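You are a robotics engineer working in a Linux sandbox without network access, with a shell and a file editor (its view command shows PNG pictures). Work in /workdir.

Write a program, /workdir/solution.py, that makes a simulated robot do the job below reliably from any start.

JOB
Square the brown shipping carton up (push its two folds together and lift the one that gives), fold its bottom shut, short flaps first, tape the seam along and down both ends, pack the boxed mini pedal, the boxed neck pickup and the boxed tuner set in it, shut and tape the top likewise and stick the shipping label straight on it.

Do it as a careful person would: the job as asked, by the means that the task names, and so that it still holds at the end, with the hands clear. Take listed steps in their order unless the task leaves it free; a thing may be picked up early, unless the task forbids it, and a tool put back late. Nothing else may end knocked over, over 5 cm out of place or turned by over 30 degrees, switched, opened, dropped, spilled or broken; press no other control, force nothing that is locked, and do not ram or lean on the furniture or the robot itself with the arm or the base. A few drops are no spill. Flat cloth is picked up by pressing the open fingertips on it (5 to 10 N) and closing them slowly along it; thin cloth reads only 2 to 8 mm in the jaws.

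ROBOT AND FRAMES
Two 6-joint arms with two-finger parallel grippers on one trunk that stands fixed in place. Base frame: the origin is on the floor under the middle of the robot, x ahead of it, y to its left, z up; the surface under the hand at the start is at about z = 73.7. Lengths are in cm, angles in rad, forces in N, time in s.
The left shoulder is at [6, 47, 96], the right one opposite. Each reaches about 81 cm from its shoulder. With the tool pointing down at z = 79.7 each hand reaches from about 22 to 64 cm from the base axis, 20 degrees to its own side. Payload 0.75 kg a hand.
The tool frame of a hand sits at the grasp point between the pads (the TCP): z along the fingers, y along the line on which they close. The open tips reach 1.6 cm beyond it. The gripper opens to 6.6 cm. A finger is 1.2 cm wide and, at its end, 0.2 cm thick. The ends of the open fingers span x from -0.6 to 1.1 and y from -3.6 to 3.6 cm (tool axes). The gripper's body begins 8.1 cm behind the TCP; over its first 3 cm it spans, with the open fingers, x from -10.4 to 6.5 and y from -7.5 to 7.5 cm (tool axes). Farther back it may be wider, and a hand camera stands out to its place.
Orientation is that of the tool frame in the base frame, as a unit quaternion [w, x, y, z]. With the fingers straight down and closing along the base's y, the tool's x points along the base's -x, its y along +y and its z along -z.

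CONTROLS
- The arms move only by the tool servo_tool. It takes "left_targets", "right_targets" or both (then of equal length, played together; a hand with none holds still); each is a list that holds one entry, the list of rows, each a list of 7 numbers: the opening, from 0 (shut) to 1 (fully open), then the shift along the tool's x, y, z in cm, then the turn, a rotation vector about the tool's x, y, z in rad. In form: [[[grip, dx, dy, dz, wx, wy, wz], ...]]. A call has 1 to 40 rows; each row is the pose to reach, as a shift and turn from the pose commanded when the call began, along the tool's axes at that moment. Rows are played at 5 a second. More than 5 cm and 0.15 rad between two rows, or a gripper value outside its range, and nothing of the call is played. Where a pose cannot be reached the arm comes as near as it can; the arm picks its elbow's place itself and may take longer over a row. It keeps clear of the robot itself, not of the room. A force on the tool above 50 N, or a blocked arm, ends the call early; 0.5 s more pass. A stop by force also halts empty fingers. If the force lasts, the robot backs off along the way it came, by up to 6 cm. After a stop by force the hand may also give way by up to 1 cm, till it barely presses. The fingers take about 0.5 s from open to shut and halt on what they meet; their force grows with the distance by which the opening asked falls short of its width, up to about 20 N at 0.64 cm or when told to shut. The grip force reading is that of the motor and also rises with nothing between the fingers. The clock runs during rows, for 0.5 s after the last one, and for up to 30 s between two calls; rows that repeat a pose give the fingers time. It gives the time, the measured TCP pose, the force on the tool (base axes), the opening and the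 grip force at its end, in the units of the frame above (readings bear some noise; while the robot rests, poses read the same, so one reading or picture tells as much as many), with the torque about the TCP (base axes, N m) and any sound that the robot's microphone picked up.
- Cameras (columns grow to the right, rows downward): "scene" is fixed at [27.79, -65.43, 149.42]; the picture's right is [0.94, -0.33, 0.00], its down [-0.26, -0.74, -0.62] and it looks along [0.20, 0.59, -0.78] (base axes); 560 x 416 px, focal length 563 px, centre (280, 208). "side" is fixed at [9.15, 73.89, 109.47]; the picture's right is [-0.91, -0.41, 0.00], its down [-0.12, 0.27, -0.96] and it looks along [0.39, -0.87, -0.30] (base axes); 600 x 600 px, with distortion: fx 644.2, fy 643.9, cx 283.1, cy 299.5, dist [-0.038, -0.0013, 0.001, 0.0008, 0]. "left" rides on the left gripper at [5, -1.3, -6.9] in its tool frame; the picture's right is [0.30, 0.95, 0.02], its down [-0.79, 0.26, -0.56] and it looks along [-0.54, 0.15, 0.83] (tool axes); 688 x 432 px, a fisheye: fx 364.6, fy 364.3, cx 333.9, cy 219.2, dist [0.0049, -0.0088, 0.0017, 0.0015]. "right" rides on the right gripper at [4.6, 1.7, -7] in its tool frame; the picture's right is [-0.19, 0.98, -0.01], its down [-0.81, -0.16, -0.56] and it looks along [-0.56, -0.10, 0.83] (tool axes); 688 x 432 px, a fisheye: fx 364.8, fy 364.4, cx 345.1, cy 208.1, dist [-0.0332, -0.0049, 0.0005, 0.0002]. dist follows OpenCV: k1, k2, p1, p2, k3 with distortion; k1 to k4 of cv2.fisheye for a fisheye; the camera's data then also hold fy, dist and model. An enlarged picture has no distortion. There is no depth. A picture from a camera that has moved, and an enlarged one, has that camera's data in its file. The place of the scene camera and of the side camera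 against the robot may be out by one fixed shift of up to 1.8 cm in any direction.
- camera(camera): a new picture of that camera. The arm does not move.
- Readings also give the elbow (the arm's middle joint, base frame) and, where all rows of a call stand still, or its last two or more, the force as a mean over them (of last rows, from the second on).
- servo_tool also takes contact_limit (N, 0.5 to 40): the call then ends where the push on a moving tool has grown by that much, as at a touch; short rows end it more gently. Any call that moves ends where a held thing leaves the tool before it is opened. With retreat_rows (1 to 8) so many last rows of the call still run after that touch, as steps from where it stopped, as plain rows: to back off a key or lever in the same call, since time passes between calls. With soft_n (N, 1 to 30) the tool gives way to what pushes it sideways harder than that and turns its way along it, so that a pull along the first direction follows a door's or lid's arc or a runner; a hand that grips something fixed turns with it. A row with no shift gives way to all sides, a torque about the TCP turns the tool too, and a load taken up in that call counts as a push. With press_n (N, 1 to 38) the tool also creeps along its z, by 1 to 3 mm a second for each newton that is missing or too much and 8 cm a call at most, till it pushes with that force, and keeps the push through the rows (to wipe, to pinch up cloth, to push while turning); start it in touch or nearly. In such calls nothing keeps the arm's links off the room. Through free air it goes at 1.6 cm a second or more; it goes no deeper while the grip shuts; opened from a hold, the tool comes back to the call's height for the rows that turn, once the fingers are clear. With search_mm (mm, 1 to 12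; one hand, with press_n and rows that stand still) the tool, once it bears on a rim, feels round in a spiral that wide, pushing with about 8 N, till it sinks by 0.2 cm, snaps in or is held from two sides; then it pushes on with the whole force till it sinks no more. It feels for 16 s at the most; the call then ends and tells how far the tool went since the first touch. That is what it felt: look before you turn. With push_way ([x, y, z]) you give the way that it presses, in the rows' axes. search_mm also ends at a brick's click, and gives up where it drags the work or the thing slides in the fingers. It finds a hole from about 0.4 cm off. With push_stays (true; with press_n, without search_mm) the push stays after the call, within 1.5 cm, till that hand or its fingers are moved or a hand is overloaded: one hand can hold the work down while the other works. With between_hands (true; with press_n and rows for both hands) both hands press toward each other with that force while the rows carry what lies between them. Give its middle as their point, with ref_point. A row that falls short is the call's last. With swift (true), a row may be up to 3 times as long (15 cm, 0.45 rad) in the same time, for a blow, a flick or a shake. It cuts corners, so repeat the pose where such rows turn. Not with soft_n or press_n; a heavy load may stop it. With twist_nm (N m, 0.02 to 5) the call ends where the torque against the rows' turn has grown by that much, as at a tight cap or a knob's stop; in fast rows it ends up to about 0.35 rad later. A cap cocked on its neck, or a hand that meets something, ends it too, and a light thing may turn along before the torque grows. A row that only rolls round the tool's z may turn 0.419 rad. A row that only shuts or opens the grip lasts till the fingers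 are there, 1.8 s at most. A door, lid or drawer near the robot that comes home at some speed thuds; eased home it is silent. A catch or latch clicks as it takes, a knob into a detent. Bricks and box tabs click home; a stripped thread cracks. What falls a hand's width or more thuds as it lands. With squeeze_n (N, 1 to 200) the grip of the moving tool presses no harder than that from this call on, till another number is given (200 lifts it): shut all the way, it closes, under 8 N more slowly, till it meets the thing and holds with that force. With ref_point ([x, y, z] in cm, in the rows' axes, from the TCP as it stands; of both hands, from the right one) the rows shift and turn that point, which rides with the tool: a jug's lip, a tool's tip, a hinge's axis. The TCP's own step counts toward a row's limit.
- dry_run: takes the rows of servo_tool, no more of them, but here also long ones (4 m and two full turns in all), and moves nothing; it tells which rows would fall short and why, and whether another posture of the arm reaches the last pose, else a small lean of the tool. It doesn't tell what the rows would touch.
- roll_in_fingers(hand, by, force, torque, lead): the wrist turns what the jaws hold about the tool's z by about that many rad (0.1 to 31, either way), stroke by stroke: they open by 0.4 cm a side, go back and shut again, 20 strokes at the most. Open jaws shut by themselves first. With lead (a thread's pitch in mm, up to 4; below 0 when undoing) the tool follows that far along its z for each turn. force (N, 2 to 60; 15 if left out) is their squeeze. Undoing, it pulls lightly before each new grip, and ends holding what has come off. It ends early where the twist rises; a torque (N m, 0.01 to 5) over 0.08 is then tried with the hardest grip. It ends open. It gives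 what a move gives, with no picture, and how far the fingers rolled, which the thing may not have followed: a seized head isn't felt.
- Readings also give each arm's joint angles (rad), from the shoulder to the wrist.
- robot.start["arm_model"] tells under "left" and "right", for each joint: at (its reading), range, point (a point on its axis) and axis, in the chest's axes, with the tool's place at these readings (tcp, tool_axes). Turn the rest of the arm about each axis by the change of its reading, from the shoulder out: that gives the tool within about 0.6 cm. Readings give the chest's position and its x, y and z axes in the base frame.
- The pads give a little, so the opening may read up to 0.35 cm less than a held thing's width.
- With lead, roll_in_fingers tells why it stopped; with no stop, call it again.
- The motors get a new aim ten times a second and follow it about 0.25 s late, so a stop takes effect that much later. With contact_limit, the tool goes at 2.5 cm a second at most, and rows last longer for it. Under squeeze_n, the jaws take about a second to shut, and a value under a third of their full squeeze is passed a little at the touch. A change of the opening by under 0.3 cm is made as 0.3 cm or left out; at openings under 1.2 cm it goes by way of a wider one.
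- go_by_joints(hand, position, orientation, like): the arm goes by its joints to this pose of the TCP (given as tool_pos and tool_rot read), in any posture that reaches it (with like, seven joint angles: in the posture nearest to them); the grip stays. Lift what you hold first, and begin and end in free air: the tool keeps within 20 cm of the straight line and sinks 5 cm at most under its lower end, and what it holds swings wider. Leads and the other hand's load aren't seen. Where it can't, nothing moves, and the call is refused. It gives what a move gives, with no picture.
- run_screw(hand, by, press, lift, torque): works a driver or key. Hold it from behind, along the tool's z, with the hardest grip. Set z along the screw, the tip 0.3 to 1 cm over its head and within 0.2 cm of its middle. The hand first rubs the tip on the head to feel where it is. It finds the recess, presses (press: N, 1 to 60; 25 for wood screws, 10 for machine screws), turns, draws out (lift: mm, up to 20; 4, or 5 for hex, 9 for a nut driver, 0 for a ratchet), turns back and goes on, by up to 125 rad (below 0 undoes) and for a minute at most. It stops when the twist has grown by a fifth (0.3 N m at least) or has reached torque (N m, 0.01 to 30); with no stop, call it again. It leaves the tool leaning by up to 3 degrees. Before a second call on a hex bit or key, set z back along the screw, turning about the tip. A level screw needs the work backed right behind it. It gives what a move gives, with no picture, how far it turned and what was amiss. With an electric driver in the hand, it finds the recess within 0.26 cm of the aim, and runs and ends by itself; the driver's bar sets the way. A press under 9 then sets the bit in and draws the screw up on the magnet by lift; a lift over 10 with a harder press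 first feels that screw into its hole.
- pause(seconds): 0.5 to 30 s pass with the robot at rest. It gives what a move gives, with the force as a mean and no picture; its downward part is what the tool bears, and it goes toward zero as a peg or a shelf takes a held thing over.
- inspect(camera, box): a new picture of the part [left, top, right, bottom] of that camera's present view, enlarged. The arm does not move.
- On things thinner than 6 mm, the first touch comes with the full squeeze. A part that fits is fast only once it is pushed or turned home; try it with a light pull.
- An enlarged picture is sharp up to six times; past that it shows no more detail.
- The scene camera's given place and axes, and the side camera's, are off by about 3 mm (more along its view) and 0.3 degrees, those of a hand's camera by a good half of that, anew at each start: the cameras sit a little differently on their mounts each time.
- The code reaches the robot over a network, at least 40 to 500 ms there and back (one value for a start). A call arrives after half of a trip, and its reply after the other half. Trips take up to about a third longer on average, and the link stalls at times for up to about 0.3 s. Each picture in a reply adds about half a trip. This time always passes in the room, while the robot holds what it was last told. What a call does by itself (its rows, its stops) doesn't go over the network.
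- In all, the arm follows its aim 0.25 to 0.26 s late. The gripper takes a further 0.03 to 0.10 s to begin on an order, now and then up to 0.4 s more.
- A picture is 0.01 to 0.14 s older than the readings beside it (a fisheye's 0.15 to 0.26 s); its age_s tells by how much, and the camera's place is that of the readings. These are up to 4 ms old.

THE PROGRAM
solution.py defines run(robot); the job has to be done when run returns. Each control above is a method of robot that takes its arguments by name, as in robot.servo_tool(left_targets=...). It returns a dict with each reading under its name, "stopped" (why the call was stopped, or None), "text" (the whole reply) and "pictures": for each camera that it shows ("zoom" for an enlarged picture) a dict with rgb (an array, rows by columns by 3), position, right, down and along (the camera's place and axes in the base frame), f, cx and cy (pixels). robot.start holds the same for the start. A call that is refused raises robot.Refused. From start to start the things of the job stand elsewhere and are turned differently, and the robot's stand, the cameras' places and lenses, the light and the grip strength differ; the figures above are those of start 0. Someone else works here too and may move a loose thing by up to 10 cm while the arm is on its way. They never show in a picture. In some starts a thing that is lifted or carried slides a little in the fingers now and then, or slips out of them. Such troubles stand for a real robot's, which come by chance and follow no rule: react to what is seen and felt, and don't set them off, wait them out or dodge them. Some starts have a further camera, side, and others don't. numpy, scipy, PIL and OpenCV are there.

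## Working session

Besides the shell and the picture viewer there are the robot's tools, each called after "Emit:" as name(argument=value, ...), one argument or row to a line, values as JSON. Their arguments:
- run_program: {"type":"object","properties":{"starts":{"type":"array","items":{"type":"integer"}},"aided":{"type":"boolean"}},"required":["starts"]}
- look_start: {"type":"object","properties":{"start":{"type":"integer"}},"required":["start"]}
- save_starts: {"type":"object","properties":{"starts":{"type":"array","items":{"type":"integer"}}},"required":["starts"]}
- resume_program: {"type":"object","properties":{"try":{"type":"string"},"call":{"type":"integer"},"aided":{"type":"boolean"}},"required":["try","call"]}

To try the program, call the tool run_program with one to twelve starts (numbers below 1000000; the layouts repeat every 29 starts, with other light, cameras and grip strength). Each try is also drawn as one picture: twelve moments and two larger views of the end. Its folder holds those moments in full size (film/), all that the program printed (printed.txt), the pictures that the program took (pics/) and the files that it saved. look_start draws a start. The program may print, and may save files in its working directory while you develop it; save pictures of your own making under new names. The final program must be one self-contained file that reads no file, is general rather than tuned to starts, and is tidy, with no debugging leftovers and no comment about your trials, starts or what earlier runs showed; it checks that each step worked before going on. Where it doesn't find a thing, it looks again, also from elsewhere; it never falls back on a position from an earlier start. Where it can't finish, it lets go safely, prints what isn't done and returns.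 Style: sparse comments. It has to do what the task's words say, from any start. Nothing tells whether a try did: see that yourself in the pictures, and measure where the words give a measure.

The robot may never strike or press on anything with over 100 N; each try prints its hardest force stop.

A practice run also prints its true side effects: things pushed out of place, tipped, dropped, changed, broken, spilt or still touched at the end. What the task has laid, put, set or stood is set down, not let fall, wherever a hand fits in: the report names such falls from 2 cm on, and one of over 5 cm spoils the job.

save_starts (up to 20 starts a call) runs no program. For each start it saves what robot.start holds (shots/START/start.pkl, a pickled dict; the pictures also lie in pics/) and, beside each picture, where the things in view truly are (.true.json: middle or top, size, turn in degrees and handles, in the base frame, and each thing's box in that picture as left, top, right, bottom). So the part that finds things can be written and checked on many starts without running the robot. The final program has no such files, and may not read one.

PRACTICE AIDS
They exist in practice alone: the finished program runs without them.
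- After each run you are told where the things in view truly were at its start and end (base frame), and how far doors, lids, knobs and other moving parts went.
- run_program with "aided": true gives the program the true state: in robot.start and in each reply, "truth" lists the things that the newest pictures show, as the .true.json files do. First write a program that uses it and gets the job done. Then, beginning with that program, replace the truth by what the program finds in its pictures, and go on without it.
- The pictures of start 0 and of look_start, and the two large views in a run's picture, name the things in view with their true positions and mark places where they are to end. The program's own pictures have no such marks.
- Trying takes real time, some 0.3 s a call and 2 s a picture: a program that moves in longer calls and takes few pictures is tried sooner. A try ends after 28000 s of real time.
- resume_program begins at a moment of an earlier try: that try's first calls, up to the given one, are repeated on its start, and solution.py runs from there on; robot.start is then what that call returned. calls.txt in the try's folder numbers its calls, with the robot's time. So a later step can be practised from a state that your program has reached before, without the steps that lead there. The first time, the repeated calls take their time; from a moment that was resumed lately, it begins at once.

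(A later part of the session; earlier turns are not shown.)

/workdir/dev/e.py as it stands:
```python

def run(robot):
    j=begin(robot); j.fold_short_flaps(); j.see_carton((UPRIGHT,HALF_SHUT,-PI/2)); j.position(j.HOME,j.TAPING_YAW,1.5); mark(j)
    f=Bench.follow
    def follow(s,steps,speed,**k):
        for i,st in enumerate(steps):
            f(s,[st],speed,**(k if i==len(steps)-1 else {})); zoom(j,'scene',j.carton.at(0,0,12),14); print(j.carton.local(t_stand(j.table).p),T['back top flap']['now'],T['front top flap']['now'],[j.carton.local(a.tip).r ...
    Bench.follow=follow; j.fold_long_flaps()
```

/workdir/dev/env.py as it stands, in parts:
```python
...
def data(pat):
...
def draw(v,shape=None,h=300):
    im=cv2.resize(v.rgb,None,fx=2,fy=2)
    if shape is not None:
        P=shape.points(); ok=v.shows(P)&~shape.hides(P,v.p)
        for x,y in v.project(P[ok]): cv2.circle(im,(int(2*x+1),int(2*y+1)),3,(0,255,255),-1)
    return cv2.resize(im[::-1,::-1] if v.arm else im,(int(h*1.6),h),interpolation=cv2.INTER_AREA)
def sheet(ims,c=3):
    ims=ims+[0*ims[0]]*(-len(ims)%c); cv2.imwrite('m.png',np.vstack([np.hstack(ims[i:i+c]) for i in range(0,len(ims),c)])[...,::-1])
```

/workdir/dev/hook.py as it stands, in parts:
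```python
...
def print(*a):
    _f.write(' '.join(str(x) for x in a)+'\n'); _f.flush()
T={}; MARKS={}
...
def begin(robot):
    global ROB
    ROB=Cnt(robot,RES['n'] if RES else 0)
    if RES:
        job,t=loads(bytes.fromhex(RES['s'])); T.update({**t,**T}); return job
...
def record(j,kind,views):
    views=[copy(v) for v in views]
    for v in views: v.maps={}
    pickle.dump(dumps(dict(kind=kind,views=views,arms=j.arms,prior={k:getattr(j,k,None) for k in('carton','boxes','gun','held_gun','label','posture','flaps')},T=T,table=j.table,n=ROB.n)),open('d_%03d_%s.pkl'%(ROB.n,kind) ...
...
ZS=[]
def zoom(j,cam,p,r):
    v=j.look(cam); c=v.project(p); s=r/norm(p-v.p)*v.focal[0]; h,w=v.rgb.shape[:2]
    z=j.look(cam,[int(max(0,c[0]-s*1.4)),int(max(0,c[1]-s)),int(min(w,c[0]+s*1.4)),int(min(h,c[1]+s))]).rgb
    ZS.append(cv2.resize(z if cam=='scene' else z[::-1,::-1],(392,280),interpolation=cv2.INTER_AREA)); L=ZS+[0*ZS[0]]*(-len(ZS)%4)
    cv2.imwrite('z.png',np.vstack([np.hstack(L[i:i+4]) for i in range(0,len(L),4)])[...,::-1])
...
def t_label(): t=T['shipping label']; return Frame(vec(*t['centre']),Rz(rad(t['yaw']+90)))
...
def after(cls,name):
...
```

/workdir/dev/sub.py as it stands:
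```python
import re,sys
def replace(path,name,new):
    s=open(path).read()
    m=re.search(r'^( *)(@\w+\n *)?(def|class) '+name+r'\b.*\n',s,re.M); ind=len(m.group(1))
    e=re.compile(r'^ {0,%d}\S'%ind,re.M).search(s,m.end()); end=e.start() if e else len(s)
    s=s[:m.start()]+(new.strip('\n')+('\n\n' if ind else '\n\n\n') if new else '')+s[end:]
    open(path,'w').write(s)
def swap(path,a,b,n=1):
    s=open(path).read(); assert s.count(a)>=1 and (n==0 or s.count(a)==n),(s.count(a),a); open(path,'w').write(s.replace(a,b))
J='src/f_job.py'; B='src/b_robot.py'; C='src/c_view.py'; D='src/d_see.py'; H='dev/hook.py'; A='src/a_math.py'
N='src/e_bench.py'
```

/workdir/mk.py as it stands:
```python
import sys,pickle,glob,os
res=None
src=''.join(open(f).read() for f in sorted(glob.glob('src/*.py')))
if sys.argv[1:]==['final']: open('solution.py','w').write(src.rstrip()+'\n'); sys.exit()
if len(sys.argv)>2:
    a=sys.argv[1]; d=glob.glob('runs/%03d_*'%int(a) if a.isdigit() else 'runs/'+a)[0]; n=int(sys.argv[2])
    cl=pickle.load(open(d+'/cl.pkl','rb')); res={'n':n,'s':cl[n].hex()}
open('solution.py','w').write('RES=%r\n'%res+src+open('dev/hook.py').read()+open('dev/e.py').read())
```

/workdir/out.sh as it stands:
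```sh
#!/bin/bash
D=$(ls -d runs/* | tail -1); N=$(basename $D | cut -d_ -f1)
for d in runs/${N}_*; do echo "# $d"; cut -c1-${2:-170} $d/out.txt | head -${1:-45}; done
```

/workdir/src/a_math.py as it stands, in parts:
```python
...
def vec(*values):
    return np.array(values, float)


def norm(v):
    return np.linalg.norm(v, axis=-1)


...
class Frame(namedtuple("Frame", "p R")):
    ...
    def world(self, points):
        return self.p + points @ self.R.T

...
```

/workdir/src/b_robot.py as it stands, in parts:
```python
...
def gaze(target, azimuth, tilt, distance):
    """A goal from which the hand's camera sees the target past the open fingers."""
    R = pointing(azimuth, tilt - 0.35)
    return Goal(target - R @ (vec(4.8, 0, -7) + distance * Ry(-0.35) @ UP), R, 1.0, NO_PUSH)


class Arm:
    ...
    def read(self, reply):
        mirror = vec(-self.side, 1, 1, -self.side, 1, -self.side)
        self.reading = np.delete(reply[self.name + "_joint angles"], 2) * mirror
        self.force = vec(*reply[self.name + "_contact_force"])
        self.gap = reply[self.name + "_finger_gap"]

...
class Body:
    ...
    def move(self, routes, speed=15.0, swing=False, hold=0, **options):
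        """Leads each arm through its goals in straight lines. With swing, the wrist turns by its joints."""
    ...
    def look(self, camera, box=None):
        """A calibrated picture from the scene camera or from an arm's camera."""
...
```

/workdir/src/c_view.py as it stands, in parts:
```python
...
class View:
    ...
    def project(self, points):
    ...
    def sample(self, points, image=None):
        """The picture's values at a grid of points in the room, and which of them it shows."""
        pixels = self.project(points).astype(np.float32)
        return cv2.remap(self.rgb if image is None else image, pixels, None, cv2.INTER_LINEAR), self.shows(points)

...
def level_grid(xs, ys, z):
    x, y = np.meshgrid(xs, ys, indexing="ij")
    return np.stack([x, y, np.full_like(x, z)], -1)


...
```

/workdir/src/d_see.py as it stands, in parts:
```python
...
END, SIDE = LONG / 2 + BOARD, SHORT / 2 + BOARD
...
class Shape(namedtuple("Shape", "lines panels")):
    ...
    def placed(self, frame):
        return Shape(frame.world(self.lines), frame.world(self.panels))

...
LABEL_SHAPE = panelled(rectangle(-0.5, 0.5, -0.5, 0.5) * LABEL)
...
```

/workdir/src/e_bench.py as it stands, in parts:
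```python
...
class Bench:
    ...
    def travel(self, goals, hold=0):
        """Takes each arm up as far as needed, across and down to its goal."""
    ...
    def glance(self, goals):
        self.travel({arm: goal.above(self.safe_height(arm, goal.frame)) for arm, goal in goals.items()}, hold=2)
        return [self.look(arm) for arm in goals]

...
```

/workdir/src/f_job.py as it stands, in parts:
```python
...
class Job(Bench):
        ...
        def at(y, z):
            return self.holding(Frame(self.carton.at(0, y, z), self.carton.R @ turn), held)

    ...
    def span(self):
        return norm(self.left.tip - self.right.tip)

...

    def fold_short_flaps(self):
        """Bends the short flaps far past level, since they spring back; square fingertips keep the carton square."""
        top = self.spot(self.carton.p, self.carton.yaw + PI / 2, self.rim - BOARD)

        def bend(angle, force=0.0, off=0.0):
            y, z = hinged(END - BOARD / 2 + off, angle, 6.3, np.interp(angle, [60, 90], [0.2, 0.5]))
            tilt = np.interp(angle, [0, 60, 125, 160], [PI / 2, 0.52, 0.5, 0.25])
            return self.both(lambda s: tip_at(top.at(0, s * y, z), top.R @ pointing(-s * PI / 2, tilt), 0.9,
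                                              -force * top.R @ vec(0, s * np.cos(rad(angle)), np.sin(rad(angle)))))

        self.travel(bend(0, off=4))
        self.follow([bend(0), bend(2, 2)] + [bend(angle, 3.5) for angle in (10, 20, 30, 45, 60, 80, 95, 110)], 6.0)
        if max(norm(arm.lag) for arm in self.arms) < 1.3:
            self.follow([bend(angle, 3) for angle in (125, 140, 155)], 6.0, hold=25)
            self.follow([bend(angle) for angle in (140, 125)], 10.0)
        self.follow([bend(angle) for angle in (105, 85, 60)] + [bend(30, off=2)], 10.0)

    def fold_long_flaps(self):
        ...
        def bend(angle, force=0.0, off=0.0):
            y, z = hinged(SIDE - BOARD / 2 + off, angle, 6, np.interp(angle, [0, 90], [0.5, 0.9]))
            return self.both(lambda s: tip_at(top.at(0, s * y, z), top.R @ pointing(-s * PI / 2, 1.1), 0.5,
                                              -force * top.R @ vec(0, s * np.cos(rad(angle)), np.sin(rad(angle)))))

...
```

View /workdir/m.png

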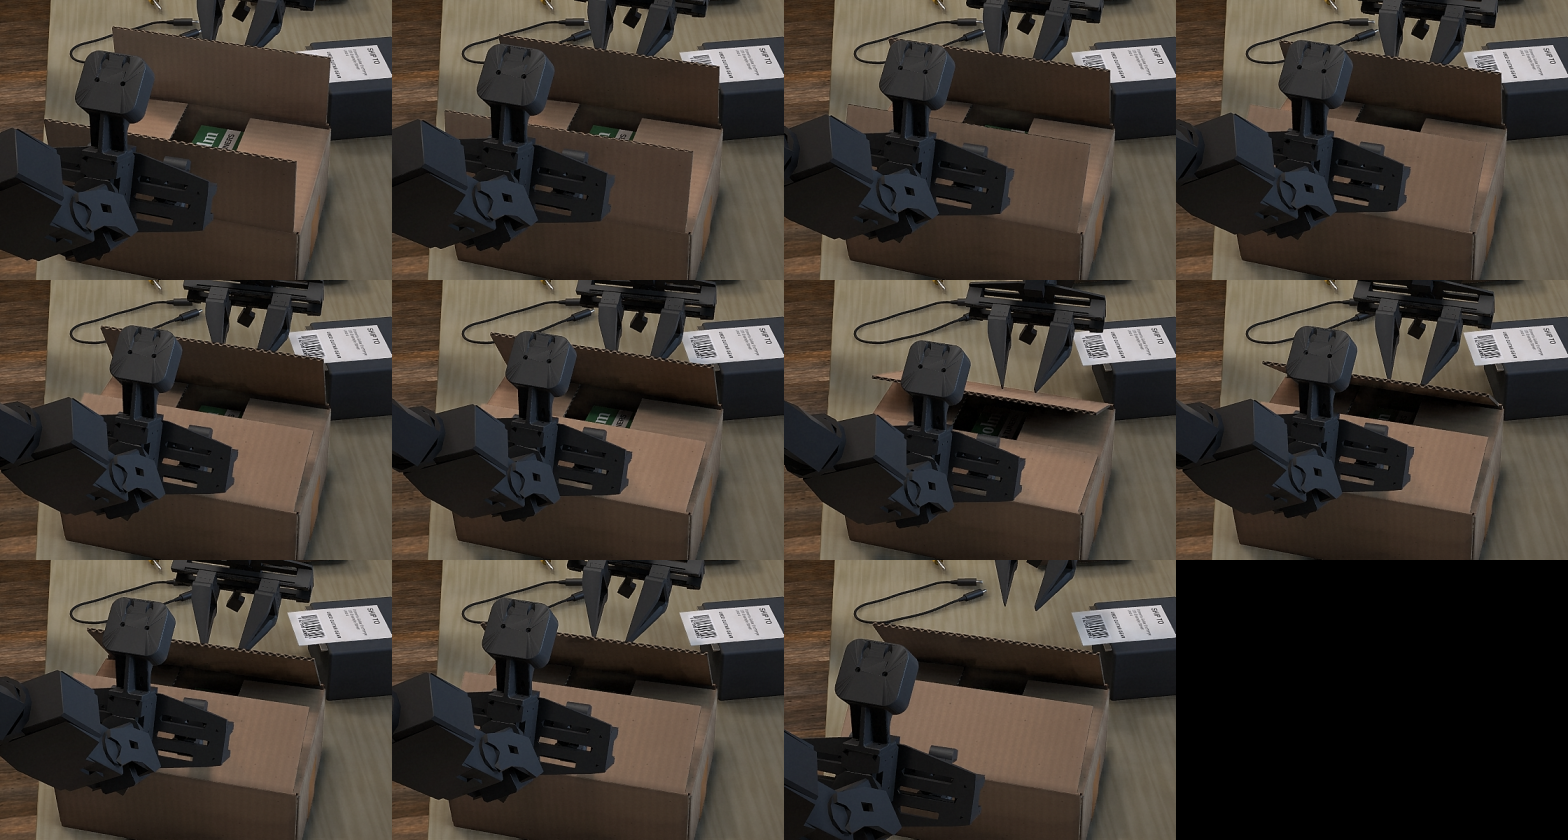

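```bash
cd /workdir && python3 - <<'E'
exec(open('dev/sub.py').read())
swap(J,'''    def fold_short_flaps(self):''','''    def crease(self, bend, angles):
        """Leads both hands through the angles, each pushing as hard as its flap needs; tells if they got through."""
        forces = vec(3.5, 3.5)
        self.travel(bend(0, off=4))
        self.follow([bend(0), bend(2, 2)], 6.0)
        for goals in (bend(angle, 1.0) for angle in angles):
            for _ in range(4):
                self.move({arm: goal._replace(push=force * goal.push)
                           for (arm, goal), force in zip(goals.items(), forces)}, 6.0)
                behind = vec(*[arm.lag @ goal.push for arm, goal in goals.items()])
                forces = np.clip(forces + 1.3 * behind, 1.5, 9)
                if behind.max() < 0.6:
                    break
            else:
                return False
        return True

    def fold_short_flaps(self):''')
swap(J,'''        self.travel(bend(0, off=4))
        self.follow([bend(0), bend(2, 2)] + [bend(angle, 3.5) for angle in (10, 20, 30, 45, 60, 80, 95, 110)], 6.0)
        if max(norm(arm.lag) for arm in self.arms) < 1.3:
            self.follow([bend(angle, 3) for angle in (125, 140, 155)], 6.0, hold=25)
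            self.follow([bend(angle) for angle in (140, 125)], 10.0)
        self.follow([bend(angle) for angle in (105, 85, 60)] + [bend(30, off=2)], 10.0)
''','''        if self.crease(bend, (15, 30, 45, 60, 78, 95, 110, 125, 140)):
            self.move(bend(155, 4), 6.0, hold=25)
            self.follow([bend(angle) for angle in (140, 125, 105, 85)], 10.0)
        self.follow([bend(60), bend(30, off=2)], 10.0)
''')
swap(J,'''        self.travel(bend(0, off=4))
        self.follow([bend(0), bend(15, 4), bend(32, 4)], 6.0)
        if self.span() < 15.2:
            self.follow([bend(angle, 4) for angle in (45, 60, 75, 88)], 6.0, hold=20)
''','''        if self.crease(bend, (15, 30, 45, 60, 75)):
            self.move(bend(88, 4.5), 6.0, hold=20)
''')
open(H,'a').write('''
@after(Job,'crease')
def _(j,r,*a): print(' crease',r,[round(norm(a.push),1) for a in j.arms])
''')
swap(H,"' '.join(str(x) for x in a)","' '.join(str(x) for x in a).replace('np.float64','')")
open('dev/e.py','w').write('PEEK[0]=1\nrun=go\n')
E
python3 mk.py 83 340
```

```text
(no output)
```

Emit:
resume_program(
  try="083_start9",
  call=340,
  aided=true,
)

```text
start 9: the program ran to its end; ended at 1082 s after 155 calls; force stops 0; side effects: none; picture: runs/085_start9/film.png
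truly, at the start (base frame, cm): brown shipping carton middle [43.3, -12.0, 74.6], turned -93.0 degrees; boxed mini pedal middle [49.6, 19.8, 76.5], turned -105.0 degrees; brown shipping carton inside top [38.9, -11.8, 83.3], turned -93.0 degrees; boxed neck pickup middle [33.3, 21.6, 76.2], turned 2.0 degrees; boxed tuner set middle [33.4, 6.3, 76.3], turned -88.0 degrees; shipping label middle [61.5, 11.6, 81.9], turned -93.0 degrees; brown shipping carton left bottom flap middle [34.5, -8.1, 75.3], turned to 0.0 degrees (shut 90.0, open 0.0); brown shipping carton front bottom flap middle [33.9, -11.6, 74.6], turned to 0.0 degrees (shut 90.0, open 0.0); brown shipping carton left wall middle [43.5, -8.5, 75.3], turned to 2.0 degrees (shut 90.0, open 0.0); brown shipping carton back bottom flap middle [33.1, -28.6, 75.6], turned to 0.0 degrees (shut 90.0, open 0.0); brown shipping carton left top flap middle [52.5, -9.0, 75.3], turned to 0.0 degrees (shut 90.0, open 0.0); brown shipping carton back wall middle [42.5, -29.0, 75.6], turned to 178.0 degrees (shut 90.0, open 0.0); brown shipping carton front top flap middle [52.7, -12.5, 74.6], turned to 0.0 degrees (shut 90.0, open 0.0); brown shipping carton right bottom flap middle [33.3, -32.1, 74.9], turned to -0.0 degrees (shut 90.0, open 0.0); brown shipping carton right wall middle [42.3, -32.5, 74.9], turned to 2.0 degrees (shut 90.0, open 0.0); patch lead middle [42.8, 55.9, 74.8]
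truly, at the end (base frame, cm): brown shipping carton middle [37.8, -14.0, 79.7], turned 152.0 degrees; boxed tuner set middle [42.8, -4.6, 80.9], turned 62.0 degrees; shipping label middle [43.7, -2.3, 84.9], turned -118.0 degrees; power lead middle [36.0, 33.5, 74.7]; brown shipping carton front top flap middle [39.8, -10.2, 84.7], turned to 90.2 degrees (shut 90.0, open 0.0); power plug middle [45.9, 33.7, 75.0], turned -65.0 degrees; power plug middle [45.6, 37.6, 75.0], turned -101.0 degrees; patch plug middle [42.2, 45.1, 75.1], turned -168.0 degrees; brown shipping carton left top flap middle [48.5, -10.0, 84.3], turned to 90.0 degrees (shut 90.0, open 0.0); brown shipping carton right top flap middle [34.7, -2.4, 84.3], turned to 90.0 degrees (shut 90.0, open 0.0); patch plug middle [49.8, 47.6, 75.1], turned -155.0 degrees; red tape gun middle [43.6, -55.6, 77.3], turned -2.0 degrees; patch lead middle [42.8, 55.9, 74.8]; brown shipping carton back top flap middle [43.3, -2.2, 84.7], turned to 90.3 degrees (shut 90.0, open 0.0); brown shipping carton left wall middle [52.4, -11.9, 79.7], turned to 87.8 degrees (shut 90.0, open 0.0); brown shipping carton right wall middle [30.8, -0.5, 79.7], turned to 87.8 degrees (shut 90.0, open 0.0)
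truly, parts that move: brown shipping carton left bottom flap turns from 90 (shut) to 0 (open) degrees: 0 at the start, 0 to 89.9 on the way, 89.7 at the end; brown shipping carton front bottom flap turns from 90 (shut) to 0 (open) degrees: 0 at the start, 0 to 0 on the way, 0 at the end; brown shipping carton left wall turns from 90 (shut) to 0 (open) degrees: 2 at the start, 2 to 87.8 on the way, 87.8 at the end; brown shipping carton back bottom flap turns from 90 (shut) to 0 (open) degrees: 0 at the start, 0 to 90 on the way, 90 at the end; brown shipping carton left top flap turns from 90 (shut) to 0 (open) degrees: 0 at the start, 0 to 150.3 on the way, 90 at the end; brown shipping carton back wall turns from 90 (shut) to 0 (open) degrees: 178 at the start, 92.2 to 178 on the way, 92.2 at the end; brown shipping carton front top flap turns from 90 (shut) to 0 (open) degrees: 0 at the start, -0.7 to 90.3 on the way, 90.2 at the end; brown shipping carton right bottom flap turns from 90 (shut) to 0 (open) degrees: -0 at the start, -0 to 89.9 on the way, 89.7 at the end
```

```bash
cd /workdir && ./out.sh 90 220; cat > /tmp/v.py <<'E'
exec(open('dev/env.py').read())
I=[]
for n,d in data('085*/*heldlabel 085*/*shut'): I+=[draw(v,None,250) for v in d['views']]+[draw(d['views'][0],LABEL_SHAPE.placed(t_label()),250)]*(len(d['views'])==3)
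sheet(I,4)
E
python3 /tmp/v.py
```

```text
# runs/085_start9
 crease True [(3.9), (3.7)]
 see up 361 [0.29] [37.9 -3. ] -1.56 [91. -1. 90.  1.] -2.2 ([90, -1, 89, -1], '[ 0.  -0.1  0. ] 0.2')
 see up 373 [0.26] [41.7 -6.2] -0.48 [91. -0. 87.  1.] -2.4 ([90, -1, 89, 0], '[ 0.1 -0.   0. ] 0.1')
 crease True [(8.3), (3.4)]
 see up 392 [0.4] [41.7 -6.3] -0.48 [87. 50. 87. 51.] -2.4 ([90, 50, 89, 51], '[ 0.1 -0.1  0. ] 0.1')
== mark folding the top shut 392 t 866.4
 see gun 394 [0.41, 0.15] [ 0.3 -0.2  0.1] 0.7
 confirm [0.33] [ 0.1  0.2 -0. ] -1.2
 held [0.41] [0.1 0.3 0.8] [-0.02  0.1   0.01]
   roller err [-0.12  0.37  0.38]
  ! 416 ['heard: snap, rip']
  ! 448 ['heard: snap']
 tape -0.0/-0.5 0.3/-0.2 0.3/0.5rS 0.0/0.3rS 0.1/0.3r 1.1/1.3r -0.4/-0.3r -0.6/-0.5r -0.3r -0.2r -0.1r -0.1 0.0/-0.0r 0.0/-0.3 -0.4/-0.5 0.1/-0.1 -0.1/-0.4r 0.0/-0.8 -0.0/-1.0 -0.1S 0.0/-0.9 0.2 -0.1/-0.1
 see up 468 [0.32] [41.6 -6.3] -0.49 [90. 90. 90. 90.] -2.4 ([90, 90, 90, 90], '[ 0.  -0.1  0. ] 0.0')
 taped True [0.61]
== mark taping the top 468 t 1009.8
 see label 470 [0.48] [-0.  -0.1  0.2] 0.1
== mark sticking the label on 487 t 1061.5
 see up 494 [0.3] [41.7 -6.3] -0.48 [90. 90. 90. 90.] -2.1 ([90, 90, 90, 90], '[ 0.1 -0.1  0. ] 0.1')
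label [ 0.08  4.45 10.47] -0.2
```

View /workdir/m.png

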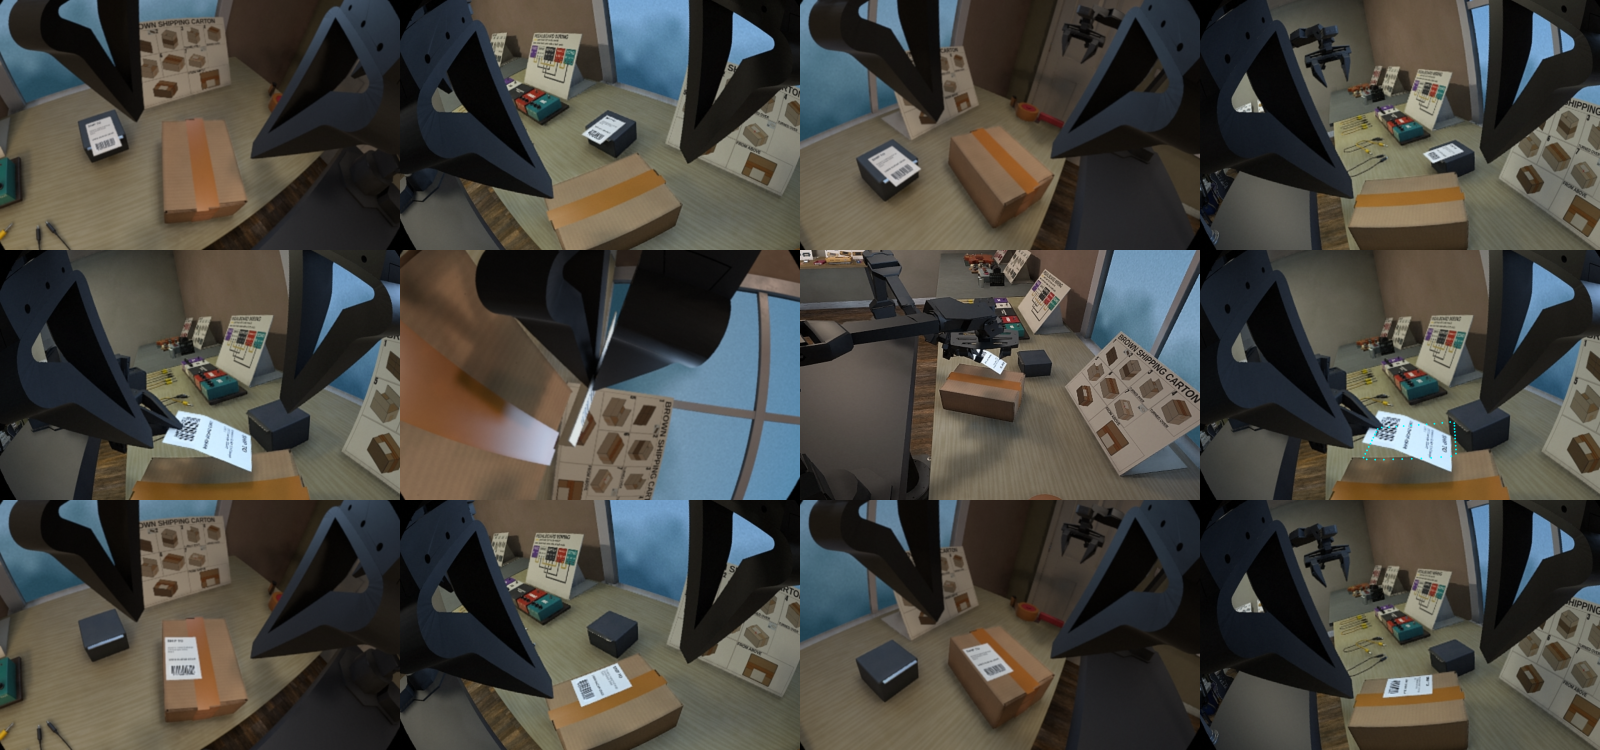

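```bash
cd /workdir && cat > dev/e.py <<'E'
def run(robot):
    j=begin(robot); c=j.carton; far,near=c.at(END,0,6),c.at(-END,0,7)
    j.glance({j.right:gaze(far,1.95,.9,26),j.left:gaze(near,-.9,.6,26)})
    zoom(j,j.right,far,6); zoom(j,j.left,near,5); zoom(j,'scene',c.at(0,0,10),12)
    j.glance({j.right:gaze(vec(66,-15,j.table+12),.3,1.1,32),j.left:gaze(far,-1.9,.5,30)})
    zoom(j,j.right,vec(68,-17,j.table+12),15)
    cv2.imwrite('z.png',cv2.resize(np.vstack([np.hstack(ZS[:2]),np.hstack(ZS[2:])]),None,fx=1.6,fy=1.6)[...,::-1])
E
python3 mk.py 85 487
```

```text
(no output)
```

Emit:
resume_program(
  try="085_start9",
  call=487,
)

```text
start 9: the program crashed; ended at 1074 s after 9 calls; force stops 0; side effects: none; picture: runs/086_start9/film.png
truly, at the start (base frame, cm): brown shipping carton middle [43.3, -12.0, 74.6], turned -93.0 degrees; boxed mini pedal middle [49.6, 19.8, 76.5], turned -105.0 degrees; brown shipping carton inside top [38.9, -11.8, 83.3], turned -93.0 degrees; boxed neck pickup middle [33.3, 21.6, 76.2], turned 2.0 degrees; boxed tuner set middle [33.4, 6.3, 76.3], turned -88.0 degrees; shipping label middle [61.5, 11.6, 81.9], turned -93.0 degrees; brown shipping carton left bottom flap middle [34.5, -8.1, 75.3], turned to 0.0 degrees (shut 90.0, open 0.0); brown shipping carton front bottom flap middle [33.9, -11.6, 74.6], turned to 0.0 degrees (shut 90.0, open 0.0); brown shipping carton left wall middle [43.5, -8.5, 75.3], turned to 2.0 degrees (shut 90.0, open 0.0); brown shipping carton back bottom flap middle [33.1, -28.6, 75.6], turned to 0.0 degrees (shut 90.0, open 0.0); brown shipping carton left top flap middle [52.5, -9.0, 75.3], turned to 0.0 degrees (shut 90.0, open 0.0); brown shipping carton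 back wall middle [42.5, -29.0, 75.6], turned to 178.0 degrees (shut 90.0, open 0.0); brown shipping carton front top flap middle [52.7, -12.5, 74.6], turned to 0.0 degrees (shut 90.0, open 0.0); brown shipping carton right bottom flap middle [33.3, -32.1, 74.9], turned to -0.0 degrees (shut 90.0, open 0.0); brown shipping carton right wall middle [42.3, -32.5, 74.9], turned to 2.0 degrees (shut 90.0, open 0.0); patch lead middle [42.8, 55.9, 74.8]
truly, at the end (base frame, cm): brown shipping carton middle [37.8, -14.0, 79.7], turned 152.0 degrees; boxed tuner set middle [42.8, -4.6, 80.9], turned 62.0 degrees; shipping label middle [43.7, -2.4, 84.9], turned -119.0 degrees; brown shipping carton right top flap middle [34.7, -2.4, 84.3], turned to 90.0 degrees (shut 90.0, open 0.0); brown shipping carton left top flap middle [48.4, -10.0, 84.3], turned to 90.0 degrees (shut 90.0, open 0.0); brown shipping carton left wall middle [52.3, -11.8, 79.7], turned to 87.8 degrees (shut 90.0, open 0.0); brown shipping carton right wall middle [30.8, -0.5, 79.7], turned to 87.8 degrees (shut 90.0, open 0.0); brown shipping carton back top flap middle [43.3, -2.2, 84.7], turned to 90.3 degrees (shut 90.0, open 0.0); brown shipping carton front top flap middle [39.8, -10.2, 84.7], turned to 90.2 degrees (shut 90.0, open 0.0); leaflet middle [80.6, -25.4, 87.7], turned -93.0 degrees; brown shipping carton back wall middle [45.3, 1.7, 79.7], turned to 92.2 degrees (shut 90.0, open 0.0); red tape gun middle [44.7, -55.5, 77.3], turned -1.0 degrees; power lead middle [36.0, 33.5, 74.7]; label feeder middle [64.1, 11.5, 78.2], turned -93.0 degrees; power plug middle [45.9, 33.7, 75.0], turned -65.0 degrees; power plug middle [45.6, 37.6, 75.0], turned -101.0 degrees
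truly, parts that move: brown shipping carton left bottom flap turns from 90 (shut) to 0 (open) degrees: 0 at the start, 0 to 89.9 on the way, 89.7 at the end; brown shipping carton front bottom flap turns from 90 (shut) to 0 (open) degrees: 0 at the start, 0 to 0 on the way, 0 at the end; brown shipping carton left wall turns from 90 (shut) to 0 (open) degrees: 2 at the start, 2 to 87.8 on the way, 87.8 at the end; brown shipping carton back bottom flap turns from 90 (shut) to 0 (open) degrees: 0 at the start, 0 to 0 on the way, 0 at the end; brown shipping carton left top flap turns from 90 (shut) to 0 (open) degrees: 0 at the start, 0 to 150.3 on the way, 90 at the end; brown shipping carton back wall turns from 90 (shut) to 0 (open) degrees: 178 at the start, 92.2 to 178 on the way, 92.2 at the end; brown shipping carton front top flap turns from 90 (shut) to 0 (open) degrees: 0 at the start, -0.7 to 90.3 on the way, 90.2 at the end; brown shipping carton right bottom flap turns from 90 (shut) to 0 (open) degrees: -0 at the start, -0 to 89.9 on the way, 89.7 at the end
Traceback (most recent call last):
  File "solution.py", line 1829, in run
    j.glance({j.right:gaze(vec(66,-15,j.table+12),.3,1.1,32),j.left:gaze(far,-1.9,.5,30)})
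    ~~~~~~~~^^^^^^^^^^^^^^^^^^^^^^^^^^^^^^^^^^^^^^^^^^^^^^^^^^^^^^^^^^^^^^^^^^^^^^^^^^^^^^
  File "solution.py", line 889, in glance
    self.travel({arm: goal.above(self.safe_height(arm, goal.frame)) for arm, goal in goals.items()}, hold=2)
    ~~~~~~~~~~~^^^^^^^^^^^^^^^^^^^^^^^^^^^^^^^^^^^^^^^^^^^^^^^^^^^^^^^^^^^^^^^^^^^^^^^^^^^^^^^^^^^^^^^^^^^^^
  File "solution.py", line 880, in travel
    heights = {arm: max(self.safe_height(arm, Frame(*arm.pose(arm.between(arm.aim, goal, u, True))))
                    ~~~^^^^^^^^^^^^^^^^^^^^^^^^^^^^^^^^^^^^^^^^^^^^^^^^^^^^^^^^^^^^^^^^^^^^^^^^^^^^^
  File "solution.py", line 880, in <genexpr>
    heights = {arm: max(self.safe_height(arm, Frame(*arm.pose(arm.between(arm.aim, goal, u, True))))
                                                              ~~~~~~~~~~~^^^^^^^^^^^^^^^^^^^^^^^^
  File "solution.py", line 1694, in between
    assert d<7
           ^^^
AssertionError
```

```bash
cd /workdir && ./out.sh 90 220; cp $(ls -d runs/* | tail -1)/z.png m.png
```

```text
# runs/086_start9
```

View /workdir/m.png

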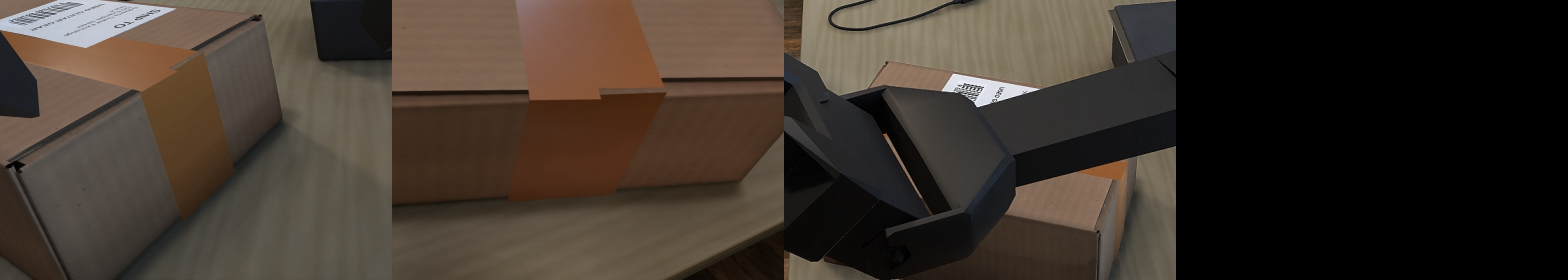

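```bash
cd /workdir && cat > dev/e.py <<'E'
def run(robot):
    j=begin(robot); c=j.carton; far,near=c.at(END,0,j.rim-4),c.at(-END,0,j.rim-4)
    V=j.glance({j.right:gaze(far,1.95,.9,26),j.left:gaze(near,-.9,.6,26)}); record(j,'ends',V); I=[]
    for v,s in zip(V,(1,-1)):
        g=level_grid(np.arange(1,-9,-1/44.8)+j.rim,np.arange(-5,5,1/44.8),s*END)[...,::-1]; im=v.sample(c.world(g))[0][:448].copy()
        for k in range(10): cv2.line(im,(0,int(k*44.8)),(30,int(k*44.8)),(0,255,255),1)
        I.append(im)
    j.glance({j.right:gaze(vec(76,-25,j.table+14),.2,1.2,36)})
    v=j.look(j.right); q=v.project(vec(78,-25,j.table+12)); z=j.look(j.right,[int(q[0]-190),max(0,int(q[1]-130)),int(q[0]+190),int(q[1]+130)]).rgb[::-1,::-1]
    cv2.imwrite('z.png',np.hstack(I+[cv2.resize(z,(700,448),interpolation=cv2.INTER_AREA)])[...,::-1])
E
python3 mk.py 83 206
```

```text
(no output)
```

Emit:
resume_program(
  try="083_start9",
  call=206,
)

```text
start 9: the program ran to its end; ended at 464 s after 7 calls; force stops 0; side effects: none; picture: runs/087_start9/film.png
truly, at the start (base frame, cm): brown shipping carton middle [43.3, -12.0, 74.6], turned -93.0 degrees; boxed mini pedal middle [49.6, 19.8, 76.5], turned -105.0 degrees; brown shipping carton inside top [38.9, -11.8, 83.3], turned -93.0 degrees; boxed neck pickup middle [33.3, 21.6, 76.2], turned 2.0 degrees; boxed tuner set middle [33.4, 6.3, 76.3], turned -88.0 degrees; shipping label middle [61.5, 11.6, 81.9], turned -93.0 degrees; brown shipping carton left bottom flap middle [34.5, -8.1, 75.3], turned to 0.0 degrees (shut 90.0, open 0.0); brown shipping carton front bottom flap middle [33.9, -11.6, 74.6], turned to 0.0 degrees (shut 90.0, open 0.0); brown shipping carton left wall middle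 [43.5, -8.5, 75.3], turned to 2.0 degrees (shut 90.0, open 0.0); brown shipping carton back bottom flap middle [33.1, -28.6, 75.6], turned to 0.0 degrees (shut 90.0, open 0.0); brown shipping carton left top flap middle [52.5, -9.0, 75.3], turned to 0.0 degrees (shut 90.0, open 0.0); brown shipping carton back wall middle [42.5, -29.0, 75.6], turned to 178.0 degrees (shut 90.0, open 0.0); brown shipping carton front top flap middle [52.7, -12.5, 74.6], turned to 0.0 degrees (shut 90.0, open 0.0); brown shipping carton right bottom flap middle [33.3, -32.1, 74.9], turned to -0.0 degrees (shut 90.0, open 0.0); brown shipping carton right wall middle [42.3, -32.5, 74.9], turned to 2.0 degrees (shut 90.0, open 0.0); patch lead middle [42.8, 55.9, 74.8]
truly, at the end (base frame, cm): brown shipping carton middle [37.5, -13.9, 88.1], turned -25.0 degrees; boxed mini pedal middle [49.6, 19.8, 76.5], turned -105.0 degrees; brown shipping carton inside top [41.2, -6.1, 92.5], turned -25.0 degrees; boxed neck pickup middle [33.3, 21.6, 76.2], turned 2.0 degrees; boxed tuner set middle [54.1, 30.2, 76.3], turned -26.0 degrees; shipping label middle [61.5, 11.6, 81.9], turned -93.0 degrees; brown shipping carton left bottom flap middle [34.3, -3.0, 92.8], turned to 90.0 degrees (shut 90.0, open 0.0); brown shipping carton left wall middle [30.4, -1.0, 88.1], turned to 87.7 degrees (shut 90.0, open 0.0); brown shipping carton right bottom flap middle [48.7, -9.4, 92.8], turned to 90.0 degrees (shut 90.0, open 0.0); brown shipping carton right wall middle [52.5, -11.4, 88.1], turned to 87.7 degrees (shut 90.0, open 0.0); brown shipping carton back bottom flap middle [43.6, -2.4, 93.1], turned to 90.3 degrees (shut 90.0, open 0.0); brown shipping carton front bottom flap middle [39.3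, -10.0, 93.1], turned to 90.2 degrees (shut 90.0, open 0.0); brown shipping carton back wall middle [45.5, 1.5, 88.1], turned to 92.3 degrees (shut 90.0, open 0.0); brown shipping carton left top flap middle [30.4, -1.0, 79.1], turned to 0.0 degrees (shut 90.0, open 0.0); brown shipping carton right top flap middle [52.5, -11.4, 79.1], turned to -0.0 degrees (shut 90.0, open 0.0); brown shipping carton front top flap middle [37.5, -13.9, 78.7], turned to 0.8 degrees (shut 90.0, open 0.0)
truly, parts that move: brown shipping carton left bottom flap turns from 90 (shut) to 0 (open) degrees: 0 at the start, 0 to 149.1 on the way, 90 at the end; brown shipping carton front bottom flap turns from 90 (shut) to 0 (open) degrees: 0 at the start, -0.6 to 90.3 on the way, 90.2 at the end; brown shipping carton left wall turns from 90 (shut) to 0 (open) degrees: 2 at the start, 2 to 135 on the way, 87.7 at the end; brown shipping carton back bottom flap turns from 90 (shut) to 0 (open) degrees: 0 at the start, 0 to 90.3 on the way, 90.3 at the end; brown shipping carton left top flap turns from 90 (shut) to 0 (open) degrees: 0 at the start, 0 to 0 on the way, 0 at the end; brown shipping carton back wall turns from 90 (shut) to 0 (open) degrees: 178 at the start, 45 to 178 on the way, 92.3 at the end; brown shipping carton front top flap turns from 90 (shut) to 0 (open) degrees: 0 at the start, -0.5 to 3.7 on the way, 0.8 at the end; brown shipping carton right bottom flap turns from 90 (shut) to 0 (open) degrees: -0 at the start, -0 to 149.1 on the way, 90 at the end
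```

```bash
cd /workdir && ./out.sh 90 220; cp $(ls -d runs/* | tail -1)/z.png m.png
```

```text
# runs/087_start9
```

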